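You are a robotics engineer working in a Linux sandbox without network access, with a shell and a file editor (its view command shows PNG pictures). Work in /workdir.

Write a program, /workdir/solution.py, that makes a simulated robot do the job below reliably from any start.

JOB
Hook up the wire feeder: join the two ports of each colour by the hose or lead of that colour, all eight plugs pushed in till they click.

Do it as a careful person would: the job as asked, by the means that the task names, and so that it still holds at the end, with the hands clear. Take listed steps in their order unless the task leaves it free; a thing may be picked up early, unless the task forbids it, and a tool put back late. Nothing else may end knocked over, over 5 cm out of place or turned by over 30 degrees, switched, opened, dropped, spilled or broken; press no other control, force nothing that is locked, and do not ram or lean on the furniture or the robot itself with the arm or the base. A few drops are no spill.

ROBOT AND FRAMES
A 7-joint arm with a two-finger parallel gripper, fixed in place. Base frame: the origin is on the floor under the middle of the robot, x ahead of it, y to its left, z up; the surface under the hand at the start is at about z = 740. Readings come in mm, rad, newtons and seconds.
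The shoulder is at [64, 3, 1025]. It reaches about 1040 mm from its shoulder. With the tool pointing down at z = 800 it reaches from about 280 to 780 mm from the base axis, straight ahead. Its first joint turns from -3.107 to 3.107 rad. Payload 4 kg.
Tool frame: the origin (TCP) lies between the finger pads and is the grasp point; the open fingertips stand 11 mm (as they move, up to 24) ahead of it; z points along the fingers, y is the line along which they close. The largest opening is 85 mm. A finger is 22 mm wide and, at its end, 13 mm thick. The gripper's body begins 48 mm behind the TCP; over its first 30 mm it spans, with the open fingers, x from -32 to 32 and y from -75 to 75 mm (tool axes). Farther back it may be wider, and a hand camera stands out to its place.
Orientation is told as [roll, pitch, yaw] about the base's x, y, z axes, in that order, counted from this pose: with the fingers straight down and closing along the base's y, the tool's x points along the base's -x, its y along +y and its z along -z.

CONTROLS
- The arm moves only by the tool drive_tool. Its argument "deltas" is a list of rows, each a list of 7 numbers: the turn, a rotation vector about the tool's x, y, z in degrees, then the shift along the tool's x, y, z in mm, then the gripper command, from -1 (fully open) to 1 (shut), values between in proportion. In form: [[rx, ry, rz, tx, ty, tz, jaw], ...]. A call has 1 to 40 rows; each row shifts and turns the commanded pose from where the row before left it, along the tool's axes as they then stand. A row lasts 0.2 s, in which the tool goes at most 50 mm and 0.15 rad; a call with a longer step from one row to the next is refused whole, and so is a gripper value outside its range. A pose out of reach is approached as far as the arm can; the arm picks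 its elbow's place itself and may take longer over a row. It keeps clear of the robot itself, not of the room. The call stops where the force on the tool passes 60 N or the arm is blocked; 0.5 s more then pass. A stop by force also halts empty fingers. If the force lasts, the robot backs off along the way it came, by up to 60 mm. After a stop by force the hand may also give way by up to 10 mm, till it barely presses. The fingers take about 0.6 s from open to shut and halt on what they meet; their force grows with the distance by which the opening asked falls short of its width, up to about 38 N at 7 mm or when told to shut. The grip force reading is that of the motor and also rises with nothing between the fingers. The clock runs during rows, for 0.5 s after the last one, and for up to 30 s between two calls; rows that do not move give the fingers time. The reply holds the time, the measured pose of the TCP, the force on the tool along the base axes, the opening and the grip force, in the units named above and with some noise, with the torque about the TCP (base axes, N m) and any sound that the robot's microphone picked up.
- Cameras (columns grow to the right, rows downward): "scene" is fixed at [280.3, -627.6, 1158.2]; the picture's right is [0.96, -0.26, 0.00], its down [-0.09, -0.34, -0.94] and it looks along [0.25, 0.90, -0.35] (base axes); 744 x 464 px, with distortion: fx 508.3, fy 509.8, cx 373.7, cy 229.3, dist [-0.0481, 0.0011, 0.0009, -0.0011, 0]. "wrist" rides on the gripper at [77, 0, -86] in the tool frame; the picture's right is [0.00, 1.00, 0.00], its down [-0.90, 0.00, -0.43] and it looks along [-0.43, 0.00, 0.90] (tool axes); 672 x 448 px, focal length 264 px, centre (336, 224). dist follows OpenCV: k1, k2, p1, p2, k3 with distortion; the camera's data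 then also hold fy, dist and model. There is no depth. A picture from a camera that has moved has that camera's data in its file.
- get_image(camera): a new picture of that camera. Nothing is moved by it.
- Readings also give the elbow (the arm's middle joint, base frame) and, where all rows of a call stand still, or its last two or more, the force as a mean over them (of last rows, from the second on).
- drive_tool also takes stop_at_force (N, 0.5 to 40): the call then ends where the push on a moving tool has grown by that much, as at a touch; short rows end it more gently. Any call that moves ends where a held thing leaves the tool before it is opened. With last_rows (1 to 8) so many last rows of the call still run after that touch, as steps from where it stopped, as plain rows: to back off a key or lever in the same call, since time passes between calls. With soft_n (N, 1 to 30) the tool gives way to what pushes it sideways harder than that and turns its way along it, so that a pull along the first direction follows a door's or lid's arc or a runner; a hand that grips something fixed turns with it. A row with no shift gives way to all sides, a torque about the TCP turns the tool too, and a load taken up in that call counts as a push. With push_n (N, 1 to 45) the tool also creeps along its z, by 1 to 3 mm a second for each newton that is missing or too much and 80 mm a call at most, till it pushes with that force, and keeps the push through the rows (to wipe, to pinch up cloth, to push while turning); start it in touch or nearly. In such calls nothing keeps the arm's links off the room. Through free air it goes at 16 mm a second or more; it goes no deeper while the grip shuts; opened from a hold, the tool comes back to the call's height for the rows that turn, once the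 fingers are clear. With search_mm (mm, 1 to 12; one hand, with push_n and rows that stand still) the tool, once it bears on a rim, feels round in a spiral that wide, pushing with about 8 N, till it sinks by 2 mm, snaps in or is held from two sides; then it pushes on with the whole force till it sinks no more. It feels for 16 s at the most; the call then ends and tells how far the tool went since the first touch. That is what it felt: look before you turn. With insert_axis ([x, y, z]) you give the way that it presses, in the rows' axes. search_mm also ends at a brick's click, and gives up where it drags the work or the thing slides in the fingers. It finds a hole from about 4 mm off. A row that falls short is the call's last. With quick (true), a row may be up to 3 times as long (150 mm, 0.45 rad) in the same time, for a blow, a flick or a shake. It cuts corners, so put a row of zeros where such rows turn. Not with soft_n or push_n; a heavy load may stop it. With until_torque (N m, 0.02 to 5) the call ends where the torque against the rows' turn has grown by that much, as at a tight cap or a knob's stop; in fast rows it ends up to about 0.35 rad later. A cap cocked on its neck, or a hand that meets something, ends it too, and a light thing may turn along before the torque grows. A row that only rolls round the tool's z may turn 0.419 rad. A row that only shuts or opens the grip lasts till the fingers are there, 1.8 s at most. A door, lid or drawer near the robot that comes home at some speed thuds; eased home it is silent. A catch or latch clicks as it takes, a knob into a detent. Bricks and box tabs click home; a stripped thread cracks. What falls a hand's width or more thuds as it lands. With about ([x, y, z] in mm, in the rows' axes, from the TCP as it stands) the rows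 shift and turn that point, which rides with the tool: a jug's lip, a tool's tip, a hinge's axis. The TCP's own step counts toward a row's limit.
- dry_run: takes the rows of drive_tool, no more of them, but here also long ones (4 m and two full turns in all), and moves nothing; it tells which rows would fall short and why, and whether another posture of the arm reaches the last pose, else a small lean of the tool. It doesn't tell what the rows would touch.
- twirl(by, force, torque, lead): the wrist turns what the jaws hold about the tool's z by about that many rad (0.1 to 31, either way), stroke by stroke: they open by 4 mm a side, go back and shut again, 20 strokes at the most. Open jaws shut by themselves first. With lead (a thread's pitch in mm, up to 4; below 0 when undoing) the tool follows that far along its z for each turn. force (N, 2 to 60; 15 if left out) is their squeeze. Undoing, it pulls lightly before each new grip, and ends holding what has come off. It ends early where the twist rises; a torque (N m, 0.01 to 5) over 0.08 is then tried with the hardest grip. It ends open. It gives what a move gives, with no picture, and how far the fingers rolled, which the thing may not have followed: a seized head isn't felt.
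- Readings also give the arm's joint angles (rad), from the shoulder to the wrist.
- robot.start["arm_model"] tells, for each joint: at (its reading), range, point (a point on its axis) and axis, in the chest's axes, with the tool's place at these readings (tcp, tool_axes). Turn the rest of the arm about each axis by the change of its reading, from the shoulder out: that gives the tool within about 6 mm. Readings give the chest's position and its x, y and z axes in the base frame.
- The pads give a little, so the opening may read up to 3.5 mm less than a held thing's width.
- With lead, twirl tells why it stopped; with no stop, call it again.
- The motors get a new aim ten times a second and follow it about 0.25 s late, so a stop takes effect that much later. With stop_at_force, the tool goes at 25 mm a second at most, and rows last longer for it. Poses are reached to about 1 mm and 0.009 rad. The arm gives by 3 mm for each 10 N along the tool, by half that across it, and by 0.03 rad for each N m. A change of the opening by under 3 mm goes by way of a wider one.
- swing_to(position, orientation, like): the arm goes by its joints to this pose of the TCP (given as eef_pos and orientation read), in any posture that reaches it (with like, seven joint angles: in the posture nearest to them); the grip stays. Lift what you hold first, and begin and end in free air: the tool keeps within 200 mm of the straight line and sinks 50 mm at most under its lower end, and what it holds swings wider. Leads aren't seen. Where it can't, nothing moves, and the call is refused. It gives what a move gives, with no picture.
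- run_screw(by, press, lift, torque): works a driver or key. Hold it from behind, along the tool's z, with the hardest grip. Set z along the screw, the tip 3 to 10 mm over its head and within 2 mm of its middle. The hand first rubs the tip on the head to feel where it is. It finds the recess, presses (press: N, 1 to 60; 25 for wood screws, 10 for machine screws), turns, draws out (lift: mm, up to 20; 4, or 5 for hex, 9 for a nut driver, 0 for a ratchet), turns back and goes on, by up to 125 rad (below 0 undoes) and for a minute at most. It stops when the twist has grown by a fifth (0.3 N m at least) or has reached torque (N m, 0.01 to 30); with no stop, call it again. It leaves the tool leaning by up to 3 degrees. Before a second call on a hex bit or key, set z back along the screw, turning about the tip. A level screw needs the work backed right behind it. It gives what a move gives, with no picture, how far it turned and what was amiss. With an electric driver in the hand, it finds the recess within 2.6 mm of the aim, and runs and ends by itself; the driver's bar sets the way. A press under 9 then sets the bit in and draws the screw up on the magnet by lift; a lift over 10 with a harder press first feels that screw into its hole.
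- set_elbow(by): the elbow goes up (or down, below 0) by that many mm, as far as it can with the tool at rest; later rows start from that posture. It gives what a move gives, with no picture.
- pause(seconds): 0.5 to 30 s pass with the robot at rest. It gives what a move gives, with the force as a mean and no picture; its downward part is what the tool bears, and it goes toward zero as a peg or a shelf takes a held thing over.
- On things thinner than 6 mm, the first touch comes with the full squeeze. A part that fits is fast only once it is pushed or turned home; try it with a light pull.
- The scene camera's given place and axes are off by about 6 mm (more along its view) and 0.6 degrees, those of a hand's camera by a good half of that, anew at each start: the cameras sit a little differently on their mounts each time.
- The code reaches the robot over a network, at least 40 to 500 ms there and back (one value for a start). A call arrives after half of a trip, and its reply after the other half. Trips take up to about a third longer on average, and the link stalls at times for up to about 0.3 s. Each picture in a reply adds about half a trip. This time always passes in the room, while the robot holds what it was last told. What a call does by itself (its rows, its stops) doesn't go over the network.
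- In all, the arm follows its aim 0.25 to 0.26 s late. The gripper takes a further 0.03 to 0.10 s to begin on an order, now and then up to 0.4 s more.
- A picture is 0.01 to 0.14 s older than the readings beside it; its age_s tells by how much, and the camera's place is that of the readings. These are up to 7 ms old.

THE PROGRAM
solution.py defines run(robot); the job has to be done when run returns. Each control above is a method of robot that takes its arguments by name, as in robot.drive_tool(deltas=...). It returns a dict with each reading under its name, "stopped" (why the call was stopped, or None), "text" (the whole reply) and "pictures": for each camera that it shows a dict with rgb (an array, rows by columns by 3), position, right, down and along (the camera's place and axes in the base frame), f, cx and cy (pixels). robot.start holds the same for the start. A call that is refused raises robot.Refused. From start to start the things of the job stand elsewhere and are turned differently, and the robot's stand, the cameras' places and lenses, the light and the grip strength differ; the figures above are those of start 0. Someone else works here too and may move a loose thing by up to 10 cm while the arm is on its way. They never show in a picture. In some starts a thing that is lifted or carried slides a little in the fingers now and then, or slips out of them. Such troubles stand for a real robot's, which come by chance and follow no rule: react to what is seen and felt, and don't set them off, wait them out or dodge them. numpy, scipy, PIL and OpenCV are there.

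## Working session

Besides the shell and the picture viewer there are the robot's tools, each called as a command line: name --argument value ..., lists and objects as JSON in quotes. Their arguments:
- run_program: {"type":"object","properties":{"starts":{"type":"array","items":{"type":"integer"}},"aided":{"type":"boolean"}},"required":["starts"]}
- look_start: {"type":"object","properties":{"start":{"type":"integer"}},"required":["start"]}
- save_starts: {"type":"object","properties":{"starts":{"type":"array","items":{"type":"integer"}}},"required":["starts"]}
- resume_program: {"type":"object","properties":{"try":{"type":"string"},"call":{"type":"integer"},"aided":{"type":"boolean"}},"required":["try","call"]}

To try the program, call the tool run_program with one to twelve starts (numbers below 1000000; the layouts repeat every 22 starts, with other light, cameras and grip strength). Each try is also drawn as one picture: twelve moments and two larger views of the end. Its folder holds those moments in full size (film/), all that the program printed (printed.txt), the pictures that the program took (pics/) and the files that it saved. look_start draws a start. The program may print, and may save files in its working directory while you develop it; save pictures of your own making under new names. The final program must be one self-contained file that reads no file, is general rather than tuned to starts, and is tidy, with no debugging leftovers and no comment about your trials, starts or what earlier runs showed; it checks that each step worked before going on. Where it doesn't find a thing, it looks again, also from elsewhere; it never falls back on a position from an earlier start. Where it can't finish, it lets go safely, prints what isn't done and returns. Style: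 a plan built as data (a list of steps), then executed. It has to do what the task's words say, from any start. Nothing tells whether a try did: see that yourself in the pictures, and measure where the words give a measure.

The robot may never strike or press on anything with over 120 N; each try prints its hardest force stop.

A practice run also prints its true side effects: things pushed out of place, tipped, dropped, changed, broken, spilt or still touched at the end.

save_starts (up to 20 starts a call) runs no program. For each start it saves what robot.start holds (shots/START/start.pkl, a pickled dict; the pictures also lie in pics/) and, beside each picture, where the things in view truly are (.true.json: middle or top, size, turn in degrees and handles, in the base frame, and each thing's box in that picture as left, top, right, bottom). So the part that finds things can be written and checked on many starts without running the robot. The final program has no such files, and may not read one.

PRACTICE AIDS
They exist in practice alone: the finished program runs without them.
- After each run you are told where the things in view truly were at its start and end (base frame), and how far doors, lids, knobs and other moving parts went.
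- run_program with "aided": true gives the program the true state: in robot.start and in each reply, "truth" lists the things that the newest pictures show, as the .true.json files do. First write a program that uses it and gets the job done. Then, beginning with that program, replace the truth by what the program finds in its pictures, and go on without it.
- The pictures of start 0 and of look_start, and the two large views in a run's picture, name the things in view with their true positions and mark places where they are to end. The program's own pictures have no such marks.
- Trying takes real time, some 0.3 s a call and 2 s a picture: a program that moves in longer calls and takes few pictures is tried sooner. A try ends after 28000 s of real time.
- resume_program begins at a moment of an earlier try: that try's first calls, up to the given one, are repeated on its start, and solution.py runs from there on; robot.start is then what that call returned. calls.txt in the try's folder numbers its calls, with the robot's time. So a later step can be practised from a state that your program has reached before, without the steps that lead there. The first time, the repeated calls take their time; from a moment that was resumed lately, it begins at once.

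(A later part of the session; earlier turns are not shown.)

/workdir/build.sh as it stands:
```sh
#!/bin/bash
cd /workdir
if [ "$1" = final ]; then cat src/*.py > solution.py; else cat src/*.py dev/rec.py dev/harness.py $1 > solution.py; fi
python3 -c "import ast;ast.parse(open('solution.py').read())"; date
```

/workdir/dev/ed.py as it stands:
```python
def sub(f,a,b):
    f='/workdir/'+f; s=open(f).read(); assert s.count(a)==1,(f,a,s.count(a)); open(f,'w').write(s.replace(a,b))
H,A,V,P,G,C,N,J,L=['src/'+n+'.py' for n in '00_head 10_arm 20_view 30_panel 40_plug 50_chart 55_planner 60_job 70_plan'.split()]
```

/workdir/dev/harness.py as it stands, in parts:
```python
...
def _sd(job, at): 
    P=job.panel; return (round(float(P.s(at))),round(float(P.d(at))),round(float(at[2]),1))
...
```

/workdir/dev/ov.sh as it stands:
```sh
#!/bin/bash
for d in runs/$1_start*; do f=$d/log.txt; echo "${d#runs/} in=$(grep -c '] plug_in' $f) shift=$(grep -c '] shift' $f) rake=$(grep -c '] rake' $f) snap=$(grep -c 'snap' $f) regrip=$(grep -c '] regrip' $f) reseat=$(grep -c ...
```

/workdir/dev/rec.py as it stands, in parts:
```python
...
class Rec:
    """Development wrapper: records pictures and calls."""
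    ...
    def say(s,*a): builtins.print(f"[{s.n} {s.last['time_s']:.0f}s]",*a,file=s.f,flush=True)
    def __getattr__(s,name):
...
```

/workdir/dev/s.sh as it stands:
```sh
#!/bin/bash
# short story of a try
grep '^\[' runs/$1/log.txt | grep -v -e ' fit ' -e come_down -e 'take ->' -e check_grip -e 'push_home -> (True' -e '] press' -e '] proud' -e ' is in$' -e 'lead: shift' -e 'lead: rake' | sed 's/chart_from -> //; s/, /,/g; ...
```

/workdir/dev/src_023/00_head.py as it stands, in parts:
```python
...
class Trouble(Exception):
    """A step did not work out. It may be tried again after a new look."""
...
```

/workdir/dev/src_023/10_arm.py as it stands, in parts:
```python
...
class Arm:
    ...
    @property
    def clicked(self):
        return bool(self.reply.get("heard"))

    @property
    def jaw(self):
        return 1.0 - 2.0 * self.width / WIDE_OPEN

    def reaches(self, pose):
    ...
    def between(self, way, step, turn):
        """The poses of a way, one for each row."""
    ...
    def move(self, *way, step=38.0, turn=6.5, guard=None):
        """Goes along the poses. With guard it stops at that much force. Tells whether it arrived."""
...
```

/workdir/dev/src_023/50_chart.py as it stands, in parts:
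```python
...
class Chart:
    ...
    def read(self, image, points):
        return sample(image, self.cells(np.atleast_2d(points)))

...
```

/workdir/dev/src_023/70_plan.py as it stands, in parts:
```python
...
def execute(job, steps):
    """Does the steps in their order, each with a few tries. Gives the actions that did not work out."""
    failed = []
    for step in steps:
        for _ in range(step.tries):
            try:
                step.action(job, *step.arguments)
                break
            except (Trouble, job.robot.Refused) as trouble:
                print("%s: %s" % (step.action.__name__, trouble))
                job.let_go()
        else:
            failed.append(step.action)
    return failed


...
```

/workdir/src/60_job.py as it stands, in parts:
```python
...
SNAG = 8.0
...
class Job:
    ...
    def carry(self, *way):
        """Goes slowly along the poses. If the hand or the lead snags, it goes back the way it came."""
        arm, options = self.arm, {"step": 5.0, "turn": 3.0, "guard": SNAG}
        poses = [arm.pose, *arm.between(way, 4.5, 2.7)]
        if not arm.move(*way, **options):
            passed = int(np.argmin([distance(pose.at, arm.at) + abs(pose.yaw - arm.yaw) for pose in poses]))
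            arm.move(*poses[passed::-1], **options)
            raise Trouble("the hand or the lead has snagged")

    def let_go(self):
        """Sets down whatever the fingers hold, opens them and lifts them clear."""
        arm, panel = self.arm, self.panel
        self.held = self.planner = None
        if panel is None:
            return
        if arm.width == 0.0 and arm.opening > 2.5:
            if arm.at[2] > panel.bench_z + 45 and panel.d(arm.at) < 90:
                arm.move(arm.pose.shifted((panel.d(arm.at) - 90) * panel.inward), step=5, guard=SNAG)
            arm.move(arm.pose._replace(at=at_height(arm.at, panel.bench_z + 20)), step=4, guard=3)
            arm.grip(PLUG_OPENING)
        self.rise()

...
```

```bash
cd /workdir && dev/ov.sh 023 6; dev/s.sh 023_start56 70
```

```text
023_start44 in=10 shift=1 rake=0 snap=8 regrip=4 reseat=0 thud=0 proud=-0.4 -0.3 -0.2 -0.5 0.0 -0.1 0.0 0.1 
      [63 146s] >> connect: the fingers do not hold the red plug by its barrel
      [195 440s] >> connect: the blue plug does not lie as it was charted
023_start46 in=8 shift=7 rake=0 snap=8 regrip=0 reseat=0 thud=0 proud=0.0 0.1 0.4 -0.4 0.1 -0.0 0.4 0.3 
      [228 471s] >> connect: the red lead does not come to lie where its plug can be gripped
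023_start47 in=9 shift=2 rake=0 snap=8 regrip=2 reseat=0 thud=0 proud=-0.1 -0.0 0.3 0.2 0.4 0.3 0.2 0.1 
      [199 388s] >> connect: the fingers do not hold the yellow plug by its barrel
023_start48 in=8 shift=2 rake=0 snap=8 regrip=2 reseat=0 thud=0 proud=0.0 -0.2 -0.1 -0.7 0.3 -0.1 0.1 -0.3 
023_start53 in=8 shift=5 rake=0 snap=8 regrip=1 reseat=0 thud=0 proud=-0.2 -0.0 -0.1 -0.3 0.3 0.2 0.3 0.2 
023_start54 in=8 shift=3 rake=0 snap=8 regrip=1 reseat=0 thud=0 proud=0.0 0.4 -0.0 -0.6 0.1 -0.1 0.0 0.1 
023_start55 in=8 shift=5 rake=0 snap=8 regrip=0 reseat=0 thud=0 proud=0.9 0.9 0.6 -0.2 0.1 -0.1 0.4 0.0 
023_start56 in=8 shift=4 rake=1 snap=8 regrip=0 reseat=0 thud=0 proud=0.9 0.6 0.4 0.3 0.6 0.8 0.7 0.7 
023_start57 in=9 shift=2 rake=0 snap=8 regrip=0 reseat=0 thud=0 proud=-0.5 -0.3 -0.3 -0.4 0.1 0.4 0.1 0.3 
      [247 588s] >> connect: something is under the fingers beside the blue plug
023_start58 in=8 shift=2 rake=0 snap=8 regrip=1 reseat=0 thud=0 proud=-0.3 -0.3 0.0 -0.5 -0.0 -0.1 0.1 -0.5 
023_start62 in=9 shift=3 rake=0 snap=8 regrip=2 reseat=0 thud=0 proud=0.2 0.1 -0.0 -0.3 0.3 0.6 0.6 0.2 
      [214 412s] >> connect: something is under the fingers beside the blue plug
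023_start65 in=8 shift=4 rake=0 snap=8 regrip=0 reseat=1 thud=0 proud=-0.3 -0.1 0.1 -0.3 0.3 0.0 1.1 0.4 
[28 64s] r[(282,87,96),(-27,39,-78)] g[(-260,225,-102),(46,165,78)] b[(139,28,-96)] y[(-477,82,-84),(-104,112,90)]
[28 64s] rake ((228,30,743),(228,20,767))
[45 102s] r[(286,100,90),(-17,41,-66)] g[(-260,225,-102),(45,165,78)] b[(134,78,-102)] y[(-477,83,-84),(-105,112,90)]
[45 102s] plug_in ('red',(-17,41,749),'->',(88,0,780))
[49 110s] measure -> ((-17,41,749),0,'tilt',12.0,'w',58.0,'roll',8.0,'perch',False)
[55 120s] hold -> (array([-0.2, 0. ,19.5]),np.float64(-12))
[73 165s] r[] g[(-260,225,-102),(45,165,78)] b[(134,78,-102)] y[(-477,83,-84),(-105,112,90)]
[73 165s] shift ('red',(129,266,766),162,22.0,'->',(247,165,766),90)
[94 220s] r[(297,179,96)] g[(-260,225,-102),(46,165,78)] b[(135,79,-102)] y[(-477,83,-84),(-104,113,96)]
[94 220s] plug_in ('red',(297,179,749),'->',(166,0,780))
[98 229s] measure -> ((297,180,749),0,'tilt',12.0,'w',28.0,'roll',0.0,'perch',False)
[102 237s] hold -> (array([ 0.8, 0. ,16.8]),np.float64(-12))
[120 281s] g[(-259,225,-102),(45,165,78)] b[(136,78,-102)] y[(-477,82,-84),(-104,113,96)]
[120 281s] plug_in ('green',(45,165,749),'->',(-86,0,780))
[124 289s] measure -> ((46,165,749),0,'tilt',12.0,'w',28.0,'roll',0.0,'perch',False)
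[131 300s] hold -> (array([ 0.4, 0. ,16.9]),np.float64(-11))
[151 347s] g[] b[(136,78,-102)] y[(-477,82,-84),(-105,112,90)]
[151 347s] shift ('green',(-131,270,765),23,22.0,'->',(-225,204,765),82)
[171 396s] g[(-273,239,-120)] b[(136,77,-96)] y[(-477,82,-84)]
[171 396s] plug_in ('green',(-273,239,749),'->',(-159,0,780))
[175 406s] measure -> ((-275,239,749),0,'tilt',12.0,'w',28.0,'roll',0.0,'perch',False)
[181 417s] hold -> (array([-0.3, 0. ,17.1]),np.float64(-11))
[200 464s] b[(136,78,-96)] y[(-477,82,-84),(-105,113,96)]
[200 464s] shift ('blue',(194,71,766),-91,22.0,'->',(125,184,766),-91)
[221 511s] b[(445,157,78),(66,177,-78)] y[(-476,82,-84),(-105,114,96)]
[221 511s] plug_in ('blue',(445,157,749),'->',(226,0,780))
[225 521s] measure -> ((443,158,749),0,'tilt',12.0,'w',28.0,'roll',0.0,'perch',False)
[231 531s] hold -> (array([ 0.4, 0. ,17. ]),np.float64(-12))
[251 581s] b[(-47,246,-108)] y[(-477,83,-84),(-105,113,96)]
[251 581s] plug_in ('blue',(-47,246,749),'->',(30,0,780))
[255 589s] measure -> ((-48,246,749),0,'tilt',12.0,'w',28.0,'roll',0.0,'perch',False)
[262 601s] hold -> (array([-0.6, 0. ,17.1]),np.float64(-12))
[282 648s] y[(-476,82,-84),(-104,113,96)]
[282 648s] plug_in ('yellow',(-476,82,749),'->',(-239,0,780))
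[286 656s] measure -> ((-476,82,749),0,'tilt',12.0,'w',28.0,'roll',0.0,'perch',False)
[292 666s] hold -> (array([-0.6, 0. ,16.8]),np.float64(-11))
[310 713s] y[]
[310 713s] shift ('yellow',(-197,263,766),152,22.0,'->',(-107,203,766),98)
[331 767s] y[(-13,255,114)]
[331 767s] plug_in ('yellow',(-13,255,749),'->',(-28,0,780))
[335 776s] measure -> ((-12,256,749),0,'tilt',12.0,'w',28.0,'roll',0.0,'perch',False)
[339 783s] hold -> (array([ 0.1, 0. ,16.9]),np.float64(-11))
[358 832s] >> All eight plugs are in.
```

View /workdir/runs/023_start56/film.png

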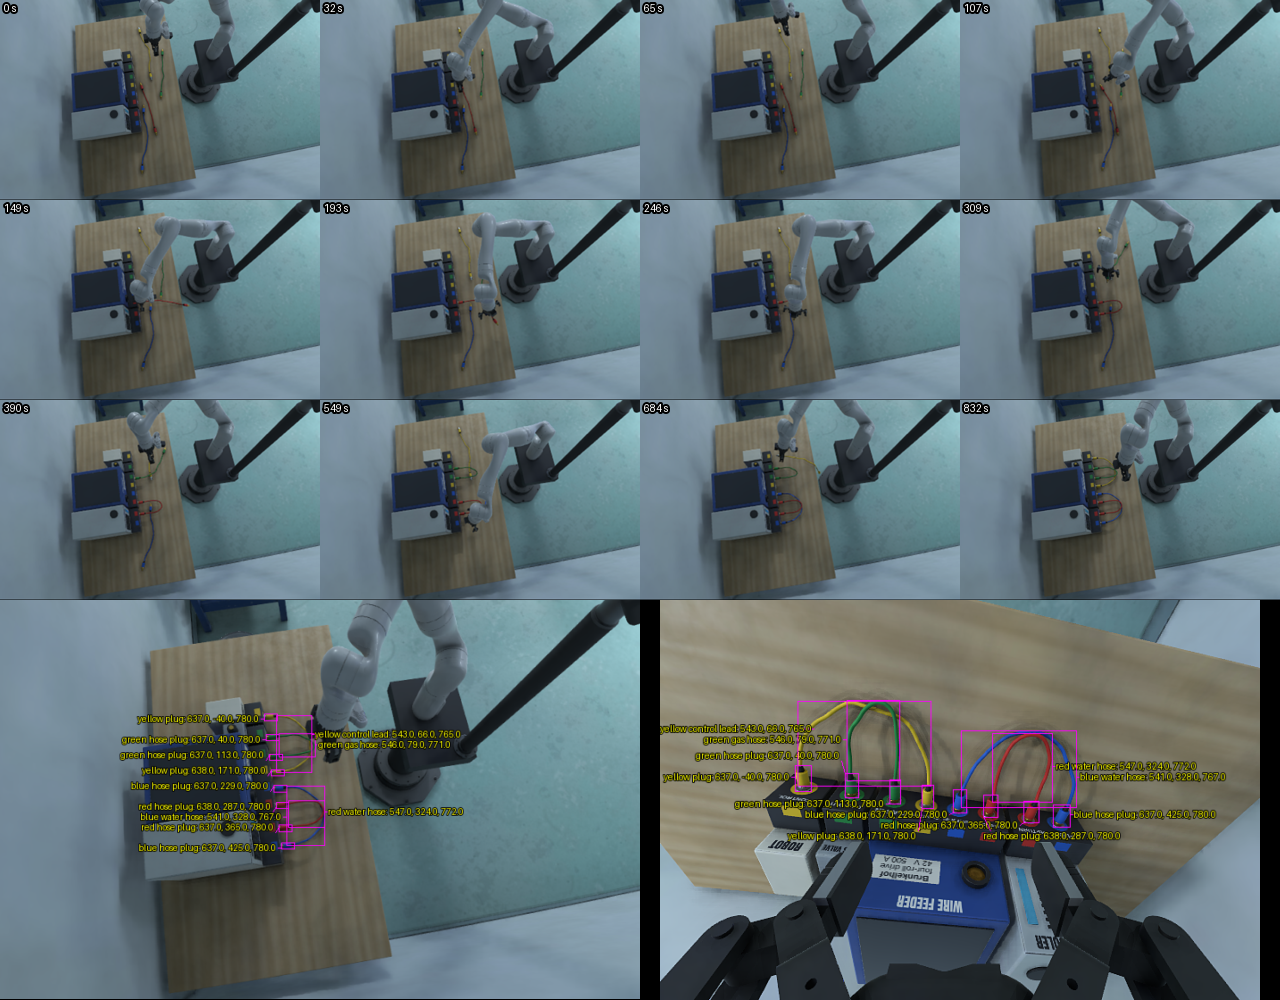

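```bash
cd /workdir && awk '/^\[5[0-9] .*measure/{f=1} f{print} /^\[63 /{exit}' runs/023_start44/log.txt | cut -c1-200; echo; awk '/^\[1[89][0-9] .*measure/{f=1} f{print} /^\[199 /{exit}' runs/023_start47/log.txt | cut -c1-200 | tail -22; echo; grep -h -A2 '] regrip' runs/023_start*/log.txt | grep -v '^--' | cut -c1-150
```

```text
[59 133s] measure -> ((321, 120, 748.4), 0, 'tilt', 12.0, 'w', 28.0, 'roll', 0.0, 'perch', True)
   60 135.4 drive 2  p[530.9, 516.3, 797.4] o[-0.1, -12.0, 73.6] F[-0.4, 0.0, -0.2] w28.1 q6=-1.178 q7=-0.01 
   61 137.4 drive 6 stop_at_force=4 p[530.3, 517.5, 773.2] o[0.0, -12.0, 73.6] F[0.8, -0.5, 0.7] w28.1 q6=-1.141 q7=-0.021 
   62 139.9 drive 11 stop_at_force=2.5 p[530.3, 517.3, 765.4] o[0.0, -12.0, 73.6] F[0.4, -0.6, 0.4] w28.1 q6=-1.129 q7=-0.023 stopped in row 8: the force on the tool changed by as much as was asked; t
[62 140s] come_down -> 0.4
   63 145.7 drive 1  p[529.6, 517.8, 766.4] o[0.0, -12.1, 73.6] F[-0.5, -0.7, 3.5] w20.1 q6=-1.127 q7=-0.024 
[63 146s] >> connect: the fingers do not hold the red plug by its barrel

[190 373s] measure -> ((70, 180, 749.3), 0, 'tilt', 12.0, 'w', 28.0, 'roll', 0.0, 'perch', True)
   191 374.4 drive 2  p[470.6, 264.9, 797.3] o[0.2, -12.0, 87.9] F[0.6, -0.5, -0.1] w27.9 q6=-0.88 q7=0.202 
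   192 375.4 drive 2  p[471.6, 264.3, 798.6] o[0.1, -12.0, 87.9] F[-0.1, 0.4, -0.1] w27.9 q6=-0.881 q7=0.206 
   193 376.3 drive 2  p[471.6, 264.3, 798.5] o[0.1, -12.0, 88.4] F[0.7, 0.8, -0.2] w27.9 q6=-0.885 q7=0.215 
   194 378.1 drive 6 stop_at_force=4 p[471.3, 264.1, 775.3] o[-0.5, -12.1, 88.5] F[-0.3, -0.8, 1.3] w27.9 q6=-0.827 q7=0.178 
   195 379.9 drive 12 stop_at_force=2.5 p[472.0, 264.1, 770.1] o[-0.4, -12.1, 88.5] F[-0.4, -0.6, 1.3] w27.9 q6=-0.819 q7=0.175 stopped in row 6: the force on the tool changed by as much as was asked;
[195 380s] come_down -> 4.2
   196 380.8 drive 1  p[471.8, 264.3, 770.8] o[-0.4, -12.1, 88.5] F[-0.9, 0.1, 2.1] w17.1 q6=-0.822 q7=0.176 
[196 381s] hold -> (array([ 1. ,  0. , 21.8]), np.float64(-12.1))
   197 383.6 drive 11 stop_at_force=8.0 p[503.8, 264.0, 781.5] o[0.0, -12.3, 88.4] F[0.1, -0.8, 0.0] w17.1 q6=-0.899 q7=0.293 
   198 385.6 drive 7 stop_at_force=4 p[503.4, 263.7, 770.5] o[0.0, -12.3, 88.4] F[-0.1, 0.3, -0.5] w17.1 q6=-0.878 q7=0.283 
[198 386s] regrip (69, 148, 749.0)
   199 387.7 drive 5  p[503.2, 262.7, 766.2] o[0.0, -11.7, 88.3] F[-0.1, -0.2, 0.6] w8.7 q6=-0.878 q7=0.276 
[199 388s] >> connect: the fingers do not hold the yellow plug by its barrel

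[88 190s] regrip (314, 95, 747.9)
   89 192.2 drive 5  p[556.5, 507.4, 766.2] o[0.1, -11.8, 74.3] F[-0.8, -0.6, 2.8] w17.8 q6=-1.197 q7=0.058 
[89 192s] hold -> (array([-0.9,  0. , 18.9]), np.float64(-11.8))
[144 315s] regrip (-301, 123, 748.4)
   145 317.7 drive 5  p[528.2, -97.2, 766.2] o[0.1, -11.9, -82.2] F[-0.8, -0.8, 0.5] w17.4 q6=-0.846 q7=-2.189 
[145 318s] hold -> (array([-1.4,  0. , 18.5]), np.float64(-11.9))
[173 385s] regrip (402, 104, 748.3)
   174 388.8 drive 7  p[547.3, 595.1, 765.9] o[0.0, -11.7, 75.3] F[-0.1, -0.9, 3.6] w17.9 q6=-1.293 q7=0.234 
[174 389s] hold -> (array([-1.7,  0. , 18.3]), np.float64(-11.7))
[216 478s] regrip (-33, 184, 749.0)
   217 480.3 drive 5  p[468.8, 169.8, 766.2] o[0.1, -11.8, -101.0] F[-0.6, 0.4, 0.6] w17.6 q6=-0.876 q7=-2.765 
[217 480s] hold -> (array([-0.9,  0. , 17.8]), np.float64(-11.8))
[66 128s] regrip (-300, 151, 749.3)
   67 130.1 drive 5  p[500.9, -97.3, 766.2] o[-0.1, -11.9, -93.5] F[0.3, -0.7, 0.8] w17.5 q6=-0.738 q7=-2.253 
[67 130s] hold -> (array([-0.8,  0. , 17.4]), np.float64(-11.9))
[198 386s] regrip (69, 148, 749.0)
   199 387.7 drive 5  p[503.2, 262.7, 766.2] o[0.0, -11.7, 88.3] F[-0.1, -0.2, 0.6] w8.7 q6=-0.878 q7=0.276 
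[199 388s] >> connect: the fingers do not hold the yellow plug by its barrel
[70 157s] regrip (301, 168, 749.4)
   71 159.7 drive 5  p[484.1, 495.3, 766.1] o[0.0, -12.3, 92.7] F[0.1, -0.5, 2.9] w17.7 q6=-1.11 q7=0.211 
[71 160s] hold -> (array([-0.7,  0. , 17.2]), np.float64(-12.3))
[131 300s] regrip (-289, 124, 749.4)
   132 301.9 drive 5  p[526.4, -86.8, 766.1] o[-0.3, -12.3, -70.7] F[0.1, 0.4, -0.2] w17.6 q6=-0.721 q7=-1.99 
[132 302s] hold -> (array([-0.4,  0. , 17.2]), np.float64(-12.3))
[166 346s] regrip (292, 167, 749.8)
   167 348.1 drive 5  p[486.8, 487.1, 766.3] o[-0.1, -12.1, 103.1] F[0.2, 0.1, -1.0] w17.5 q6=-1.133 q7=0.447 
[167 348s] hold -> (array([-1. ,  0. , 17.1]), np.float64(-12.1))
[69 138s] regrip (-299, 127, 748.5)
   70 140.5 drive 5  p[652.1, 21.0, 766.0] o[0.0, -12.1, -43.2] F[0.3, -1.2, 0.4] w17.8 q6=-0.702 q7=-1.223 
[70 140s] hold -> (array([-1.1,  0. , 18.1]), np.float64(-12.1))
[65 126s] regrip (310, 147, 749.4)
   66 128.1 drive 5  p[503.9, 503.8, 766.3] o[-0.2, -12.3, 91.2] F[-0.3, 0.2, 0.3] w17.9 q6=-1.141 q7=0.239 
[66 128s] hold -> (array([-1. ,  0. , 17.6]), np.float64(-12.3))
[40 85s] regrip (350, 58, 749.3)
   41 87.5 drive 7  p[592.7, 543.9, 766.9] o[0.2, -11.9, 77.0] F[0.4, -0.1, 0.0] w17.4 q6=-1.297 q7=0.335 
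[41 88s] hold -> (array([-1.2,  0. , 18.2]), np.float64(-11.9))
[49 113s] regrip (166, 26, 780.2)
   50 115.3 drive 5  p[622.1, 364.3, 799.0] o[0.2, -12.2, -0.1] F[-0.4, 2.0, -0.2] w17.4 q6=-1.101 q7=-1.171 
[50 115s] hold -> (array([-0.8,  0. , 19.4]), np.float64(-12.2))
```

```bash
cd /workdir && dev/s.sh 023_start46 40; echo; dev/s.sh 023_start53 30; echo; dev/s.sh 023_start55 30
```

```text
[28 60s] r[(394,75,96),(85,33,-78)] g[(-388,13,-84),(-75,26,90)] b[(86,106,-78),(455,162,96)] y[(-422,221,-96),(-50,190,84)]
[28 60s] plug_in ('green',(-388,13,749),'->',(-159,0,780))
[32 68s] measure -> ((-389,13,749),0,'tilt',12.0,'w',58.0,'roll',0.0,'perch',False)
[40 79s] hold -> (array([-1.1, 0. ,16.9]),np.float64(-12))
[58 124s] r[(396,75,96),(85,32,-78)] g[(63,86,66)] b[(459,163,96),(90,109,-78)] y[(-51,191,84),(-422,221,-96)]
[58 124s] shift ('green',(33,100,766),-115,22.0,'->',(8,165,766),-90)
[78 165s] r[(395,75,96),(85,31,-78)] g[(43,180,96)] b[(459,163,96),(91,109,-78)] y[(-50,191,84),(-423,221,-96)]
[78 165s] plug_in ('green',(43,180,749),'->',(-86,0,780))
[82 172s] measure -> ((44,180,749),0,'tilt',12.0,'w',28.0,'roll',0.0,'perch',False)
[87 181s] hold -> (array([-0.4, 0. ,16.8]),np.float64(-11))
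[106 223s] r[(85,32,-78),(396,75,96)] b[(459,163,96),(91,109,-78)] y[(-51,191,84),(-422,221,-96)]
[106 223s] plug_in ('red',(396,75,749),'->',(166,0,780))
[110 230s] measure -> ((394,75,749),0,'tilt',22.0,'w',28.0,'roll',0.0,'perch',False)
[116 239s] hold -> (array([ 0.4, 0. ,18.1]),np.float64(-22))
[134 283s] r[(-49,176,-96)] b[(459,163,96),(91,109,-78)] y[(-415,221,-96),(-39,195,90)]
[134 283s] shift ('red',(17,170,767),-96,22.0,'->',(6,159,767),-64)
[154 322s] r[(-50,173,-96)] b[(459,163,96),(89,108,-78)] y[(-415,221,-96),(-39,194,90)]
[154 322s] shift ('red',(6,164,767),-95,20.0,'->',(30,221,767),-110)
[175 364s] r[(-5,250,-120)] b[(459,163,96),(90,109,-78)] y[(-414,222,-96),(-39,195,90)]
[175 364s] shift ('red',(26,233,766),60,22.0,'->',(-24,150,766),105)
[194 404s] r[(-50,176,-96)] b[(458,163,96),(91,109,-78)] y[(-414,221,-96),(-40,195,90)]
[194 404s] shift ('red',(15,166,767),-95,20.0,'->',(27,204,767),-93)
[216 445s] r[(-38,204,-102)] b[(459,163,96),(90,109,-78)] y[(-414,219,-96),(-37,226,96)]
[216 445s] shift ('red',(3,195,766),77,22.0,'->',(-19,165,766),90)
[228 471s] >> connect: the red lead does not come to lie where its plug can be gripped
[236 482s] r[(-52,171,-90)] b[(458,163,96),(89,108,-78)] y[(-414,221,-96),(-36,228,102)]
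[236 482s] plug_in ('red',(-52,171,749),'->',(88,0,780))
[240 489s] measure -> ((-52,171,749),0,'tilt',12.0,'w',28.0,'roll',0.0,'perch',False)
[244 496s] hold -> (array([ 0.1, 0. ,16.5]),np.float64(-12))
[261 535s] b[(459,163,96)] y[(-414,219,-96),(-36,227,102)]
[261 535s] plug_in ('blue',(459,163,749),'->',(226,0,780))
[265 544s] measure -> ((456,163,749),0,'tilt',22.0,'w',28.0,'roll',0.0,'perch',False)
[272 554s] hold -> (array([-0.1, 0. ,18. ]),np.float64(-21))
[291 599s] b[(-41,163,-90)] y[(-414,221,-96),(-36,227,102)]
[291 599s] plug_in ('blue',(-41,163,749),'->',(30,0,780))
[295 606s] measure -> ((-40,162,749),0,'tilt',12.0,'w',28.0,'roll',0.0,'perch',False)
[300 614s] hold -> (array([-0.1, 0. ,16.5]),np.float64(-12))
[318 652s] y[(-415,220,-96),(-36,228,102)]
[318 652s] plug_in ('yellow',(-36,228,749),'->',(-28,0,780))
[322 660s] measure -> ((-35,229,749),0,'tilt',12.0,'w',28.0,'roll',0.0,'perch',False)

[28 61s] r[(407,78,90),(96,63,-84)] g[(-419,10,-78),(-108,42,90)] b[(64,109,-72),(421,217,108)] y[(-294,113,-72),(64,213,108)]
[28 61s] plug_in ('green',(-419,10,749),'->',(-159,0,780))
[32 68s] measure -> ((-419,11,749),0,'tilt',12.0,'w',28.0,'roll',0.0,'perch',False)
[37 77s] hold -> (array([ 0.1, 0. ,16.4]),np.float64(-12))
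[55 124s] r[(289,85,-90),(601,75,90)] g[(57,74,54)] b[(65,110,-72),(423,215,102)] y[(-294,114,-72),(64,213,108)]
[55 124s] shift ('green',(11,105,766),59,22.0,'->',(-17,165,766),90)
[76 164s] r[(294,84,-90),(605,73,84)] g[(55,180,96)] b[(422,217,108),(64,109,-72)] y[(-293,114,-72),(64,213,108)]
[76 164s] shift ('green',(23,172,766),-86,20.0,'->',(47,145,766),-90)
[95 201s] r[(295,84,-90),(605,74,90)] g[(65,153,90)] b[(422,217,108),(63,109,-72)] y[(-294,114,-72),(64,213,108)]
[95 201s] plug_in ('green',(65,153,749),'->',(-86,0,780))
[99 208s] measure -> ((66,154,749),0,'tilt',12.0,'w',28.0,'roll',0.0,'perch',False)
[103 216s] hold -> (array([ 0.1, 0. ,16.5]),np.float64(-11))
[120 257s] r[(295,84,-90),(605,74,90)] b[(421,215,108),(64,109,-72)] y[(-294,113,-72),(64,213,108)]
[120 257s] plug_in ('red',(295,84,749),'->',(88,0,780))
[124 264s] measure -> ((292,84,749),0,'tilt',5.0,'w',58.0,'roll',8.0,'perch',False)
[132 276s] hold -> (array([ 0.4, 0. ,18. ]),np.float64(-5))
[155 325s] r[(291,196,102)] b[(407,222,102),(56,103,-66)] y[(-294,113,-72),(65,212,102)]
[155 325s] plug_in ('red',(291,196,749),'->',(166,0,780))
[159 333s] measure -> ((291,197,749),0,'tilt',12.0,'w',28.0,'roll',0.0,'perch',True)
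[164 341s] hold -> (array([ 1. , 0. ,21.4]),np.float64(-12))
[166 346s] regrip (292,167,749)
[167 348s] hold -> (array([-1. , 0. ,17.1]),np.float64(-12))
[184 388s] b[(408,228,108),(53,104,-66)] y[(-294,114,-72),(64,214,108)]
[184 388s] plug_in ('yellow',(64,214,749),'->',(-28,0,780))
[188 396s] measure -> ((65,214,749),0,'tilt',12.0,'w',28.0,'roll',0.0,'perch',False)
[194 405s] hold -> (array([-0.7, 0. ,16.6]),np.float64(-11))
[214 449s] b[(408,229,108),(53,104,-66)] y[]
[214 449s] shift ('yellow',(-74,276,765),29,22.0,'->',(-196,165,765),90)
[235 497s] b[(408,228,108),(53,104,-66)] y[]
[235 497s] shift ('yellow',(-124,269,765),51,22.0,'->',(-191,185,765),90)

[28 59s] r[(108,47,-102),(411,-36,72)] g[(-350,21,-78),(-43,70,96)] b[(325,155,72),(-36,253,-102)] y[(66,187,96),(-304,151,-84)]
[28 59s] plug_in ('red',(108,47,748),'->',(88,0,779))
[32 67s] measure -> ((105,47,748),0,'tilt',12.0,'w',58.0,'roll',8.0,'perch',False)
[40 78s] hold -> (array([-1.8, 0. ,20.9]),np.float64(-12))
[63 121s] r[(309,130,78)] g[(-350,22,-78),(-43,70,96)] b[(286,161,54),(-51,257,-90)] y[(-304,152,-84),(66,187,96)]
[63 121s] shift ('red',(249,140,766),76,20.0,'->',(257,121,766),60)
[82 158s] r[(310,103,72)] g[(-350,21,-78),(-43,70,96)] b[(287,161,54),(-52,258,-90)] y[(-303,151,-84),(66,187,96)]
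[82 158s] plug_in ('red',(310,103,748),'->',(166,0,779))
[86 166s] measure -> ((309,103,748),0,'tilt',12.0,'w',28.0,'roll',0.0,'perch',False)
[93 176s] hold -> (array([ 0.3, 0. ,18. ]),np.float64(-12))
[111 216s] g[(-350,22,-78),(-43,70,96)] b[(286,161,54),(-51,257,-90)] y[(66,187,96),(-304,152,-84)]
[111 216s] plug_in ('green',(-43,70,748),'->',(-86,0,779))
[115 223s] measure -> ((-41,70,748),0,'tilt',5.0,'w',26.0,'roll',0.0,'perch',False)
[119 230s] hold -> (array([-0.4, 0. ,16.6]),np.float64(-4))
[136 267s] g[(-310,132,-78)] b[(286,161,54),(-51,258,-96)] y[(66,187,96),(-305,153,-84)]
[136 267s] shift ('green',(-156,144,765),84,22.0,'->',(-138,172,765),44)
[158 307s] g[(-283,183,-90)] b[(287,160,54),(-51,256,-90)] y[(66,187,96),(-310,203,-102)]
[158 307s] shift ('green',(-174,171,765),-112,20.0,'->',(-224,125,765),-90)
[180 350s] g[(-316,128,-78)] b[(286,161,54),(-51,257,-90)] y[(-311,201,-96),(65,187,96)]
[180 350s] plug_in ('green',(-316,128,748),'->',(-159,0,779))
[184 359s] measure -> ((-316,128,748),0,'tilt',12.0,'w',28.0,'roll',0.0,'perch',False)
[191 369s] hold -> (array([-0.6, 0. ,17.8]),np.float64(-11))
[211 413s] b[(286,161,54),(-52,256,-90)] y[(66,187,96),(-311,201,-96)]
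[211 413s] plug_in ('yellow',(66,187,748),'->',(-28,0,779))
[215 421s] measure -> ((67,187,748),0,'tilt',12.0,'w',28.0,'roll',0.0,'perch',False)
[220 429s] hold -> (array([ 0.3, 0. ,17.9]),np.float64(-12))
[238 470s] b[(288,161,54),(-43,236,-78)] y[]
[238 470s] shift ('yellow',(-71,273,764),32,22.0,'->',(-193,165,764),90)
[261 518s] b[(289,161,54),(-44,236,-78)] y[(-298,183,-102)]
[261 518s] plug_in ('yellow',(-298,183,748),'->',(-239,0,779))
```

```bash
cd /workdir && grep -oh 'stopped in row [0-9]*: [a-z ,;]\{20,70\}' runs/0*_start*/log.txt | sed 's/row [0-9]*/row N/' | sort | uniq -c | sort -rn; grep -oh "heard: [^|]*" runs/0*_start*/log.txt | sed 's/[0-9.]\+//g' | sort | uniq -c | sort -rn | head; grep -h 'check_grip' runs/02[23]_start*/log.txt | awk -F'[][]' '{print $4}' | tr ',' ' ' | awk '{print int($1/2)*2}' | sort -n | uniq -c
```

```text
   1292 stopped in row N: the force on the tool changed by as much as was asked; the commanded p
     12 stopped in row N: it sank and bears again, or is held from two sides; the command
      8 stopped in row N: it sank and bears again, or is held from two sides; the commanded pose
      5 stopped in row N: it sank and bears again, or is held from two sides; the comma
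      4 stopped in row N: it sank and bears again, or is held from two sides; the comman
      3 stopped in row N: it sank and bears again, or is held from two sides; the comm
      2 stopped in row N: the held thing left the tool; the commanded pose is now the measured o
      1 stopped in row N: the force on the tool passed its limit at 
    191 heard: snap 
    145 heard: snap
      2 heard: thud, thud
      1 heard: thud 
      1 heard: pop
      1 -6
     15 -2
    158 0
     19 2
      3 4
      1 6
      2 8
      1 12
      2 14
```

```bash
cd /workdir && grep -B4 -A6 'held thing left' runs/0*_start*/log.txt | cut -c1-230 | sed 's/runs\///; s/\/log.txt//'; grep -B2 -A1 'heard: \(thud\|pop\)' runs/0*_start*/log.txt | cut -c1-200 | sed 's/runs\///; s/\/log.txt//'
```

```text
013_start13-   67 260.3 drive 10 stop_at_force=3 p[585.2, 262.0, 774.0] o[-0.1, -9.9, 88.9] F[0.3, 1.0, 0.2] w31.4 q7=0.492 stopped in row 4: the force on the tool changed by as much as was asked; the commanded pose n
013_start13-   68 261.7 drive 2  p[585.3, 261.8, 776.1] o[-0.1, -9.9, 88.9] F[-0.6, 0.0, 0.3] w31.4 q7=0.494 
013_start13-   69 263.1 drive 1  p[585.2, 261.8, 775.9] o[0.0, -9.9, 88.9] F[1.0, -0.4, -0.3] w16.7 q7=0.494 
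013_start13-[69 263s] hold [-0.  -0.  27.3] 16.7
013_start13:   70 271.2 drive 35  p[558.3, -184.6, 1111.1] o[0.2, -39.9, 0.4] F[0.2, 0.6, 0.1] w0.0 q7=-0.086 heard: thud | stopped in row 35: the held thing left the tool; the commanded pose is now the measured one
013_start13-[70 271s] Traceback (most recent call last):
013_start13-  File "solution.py", line 388, in run
013_start13-    try: body(X(robot))
013_start13-         ~~~~^^^^^^^^^^
013_start13-  File "solution.py", line 459, in body
013_start13-    lay(x,col,side,lat,dT,twist,power,see); see=False
--
013_start13-    arm.go(x.held(arm.at*[1,1,0]+max(arm.at[2],749+.6*L)*UP,arm.yaw),x.held(H+25*UP,P.yaw,40),step=20)
013_start13-    ~~~~~~^^^^^^^^^^^^^^^^^^^^^^^^^^^^^^^^^^^^^^^^^^^^^^^^^^^^^^^^^^^^^^^^^^^^^^^^^^^^^^^^^^^^^^^^^^^^
013_start13-  File "solution.py", line 145, in go
013_start13-    raise Trouble("the arm stopped on its way: %s" % (self.reply["stopped"] or "it fell short"))
013_start13:<run_path>.Trouble: the arm stopped on its way: stopped in row 35: the held thing left the tool; the commanded pose is now the measured one
013_start13-
013_start13-   60 244.1 drive 39  p[403.8, -173.2, 771.7] o[-0.2, -9.6, -90.1] F[-0.1, 1.0, 0.6] w17.7 q7=-1.965 
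013_start13-   61 245.4 drive 1  p[403.6, -173.4, 771.5] o[-0.2, -9.6, -90.0] F[0.2, 0.0, 0.2] w32.2 q7=-1.965 
013_start13:   62 247.4 drive 5  p[401.8, -171.5, 923.1] o[0.2, -9.8, -90.1] F[-0.2, 0.1, 0.8] w31.4 q7=-1.614 heard: thud, thud
013_start13-   63 picture 11 scene
--
013_start13-   69 263.1 drive 1  p[585.2, 261.8, 775.9] o[0.0, -9.9, 88.9] F[1.0, -0.4, -0.3] w16.7 q7=0.494 
013_start13-[69 263s] hold [-0.  -0.  27.3] 16.7
013_start13:   70 271.2 drive 35  p[558.3, -184.6, 1111.1] o[0.2, -39.9, 0.4] F[0.2, 0.6, 0.1] w0.0 q7=-0.086 heard: thud | stopped in row 35: the held thing left the tool; the commanded 
013_start13-[70 271s] Traceback (most recent call last):
--
015_start21-   391 702.0 drive 4  p[483.0, 139.6, 840.2] o[0.0, -11.9, 145.3] F[-0.5, 0.2, -0.1] w28.4 q7=-0.173 
015_start21-   392 703.2 drive 2  p[480.6, 139.3, 875.3] o[0.0, -11.8, 145.3] F[-0.7, 0.5, -0.8] w28.4 q7=-0.218 
015_start21:   393 707.4 drive 17  p[676.1, -17.5, 964.5] o[0.3, 8.0, 44.8] F[0.4, -0.4, -0.2] w84.8 q7=-1.979 heard: thud, thud
015_start21-   394 picture 125 wrist
--
020_start7-[501 866s] come_down -> 0.3
020_start7-   502 867.4 drive 2  p[546.2, 270.9, 767.4] o[0.0, -19.9, -0.2] F[-0.1, 0.2, -0.3] w0.2 q6=-0.724 q7=-1.688 
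020_start7:   503 870.7 drive 14 stop_at_force=15.0 p[485.4, 270.7, 767.1] o[0.0, -20.0, -0.1] F[-0.2, -0.1, 0.4] w0.2 q6=-0.686 q7=-1.911 heard: pop
020_start7-   504 871.7 drive 2  p[497.0, 270.6, 778.0] o[0.0, -20.1, 0.3] F[0.0, 0.0, -0.5] w0.2 q6=-0.696 q7=-1.831 
```

```bash
cd /workdir && cat > /tmp/e4.py <<'EOF'
exec(open('dev/ed.py').read())
sub(A,'''    def clicked(self):
        return bool(self.reply.get("heard"))
''','''    def clicked(self):
        return any(sound in str(self.reply.get("heard")) for sound in ("snap", "click"))

    @property
    def holds(self):
        return self.width == 0.0 and self.opening > 2.5
''')
sub(J,'''        poses = [arm.pose, *arm.between(way, 4.5, 2.7)]
        if not arm.move(*way, **options):
''','''        poses, held = [arm.pose, *arm.between(way, 4.5, 2.7)], arm.holds
        arrived = arm.move(*way, **options)
        if held and not arm.holds:
            raise Trouble("the lead has slipped out of the fingers")
        if not arrived:
''')
sub(J,'''        if arm.width == 0.0 and arm.opening > 2.5:
''','''        if arm.holds:
''')
sub(L,'''            except (Trouble, job.robot.Refused) as trouble:
''','''            except (Trouble, job.robot.Refused, ValueError) as trouble:
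''')
sub(L,'''    """Does the steps in their order, each with a few tries. Gives the actions that did not work out."""
''','''    """Does the steps in their order, each with a few tries. Gives the actions that did not work out.

    A fit that breaks down on a poor picture raises a ValueError, and is one more reason to look again.
    """
''')
EOF
python3 /tmp/e4.py
cat > dev/drops.py <<'EOF'


# development: drop the carried plug now and then
def RESUME(job):
    import random
    rec=job.robot; rnd=random.Random(int(rec.start['pictures']['wrist']['rgb'].astype(int).sum())); state={'n':0}
    real=Rec.__getattr__(rec,'drive_tool')
    def drive_tool(**k):
        rows=k['deltas']
        if job.held is not None and k.get('stop_at_force')==SNAG and len(rows)>12 and state['n']<3 and rnd.random()<0.17:
            state['n']+=1; n=rnd.randint(5,len(rows)-1)
            r=real(**{**k,'deltas':rows[:n]})
            if r['stopped']: return r
            real(deltas=[[0,0,0,0,0,0,0.3]]*2)
            real(deltas=[[0,0,0,0,0,-14,0.3]])
            r=dict(real(deltas=[[0,0,0,0,0,0,1.0]]))
            rec.say('>> DROP',_sd(job,np.array(r['eef_pos'])),r['opening'])
            r['stopped']='the held thing left the tool'
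            return r
        return real(**k)
    rec.drive_tool=drive_tool
EOF
./build.sh dev/drops.py
```

```text
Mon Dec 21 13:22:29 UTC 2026
```

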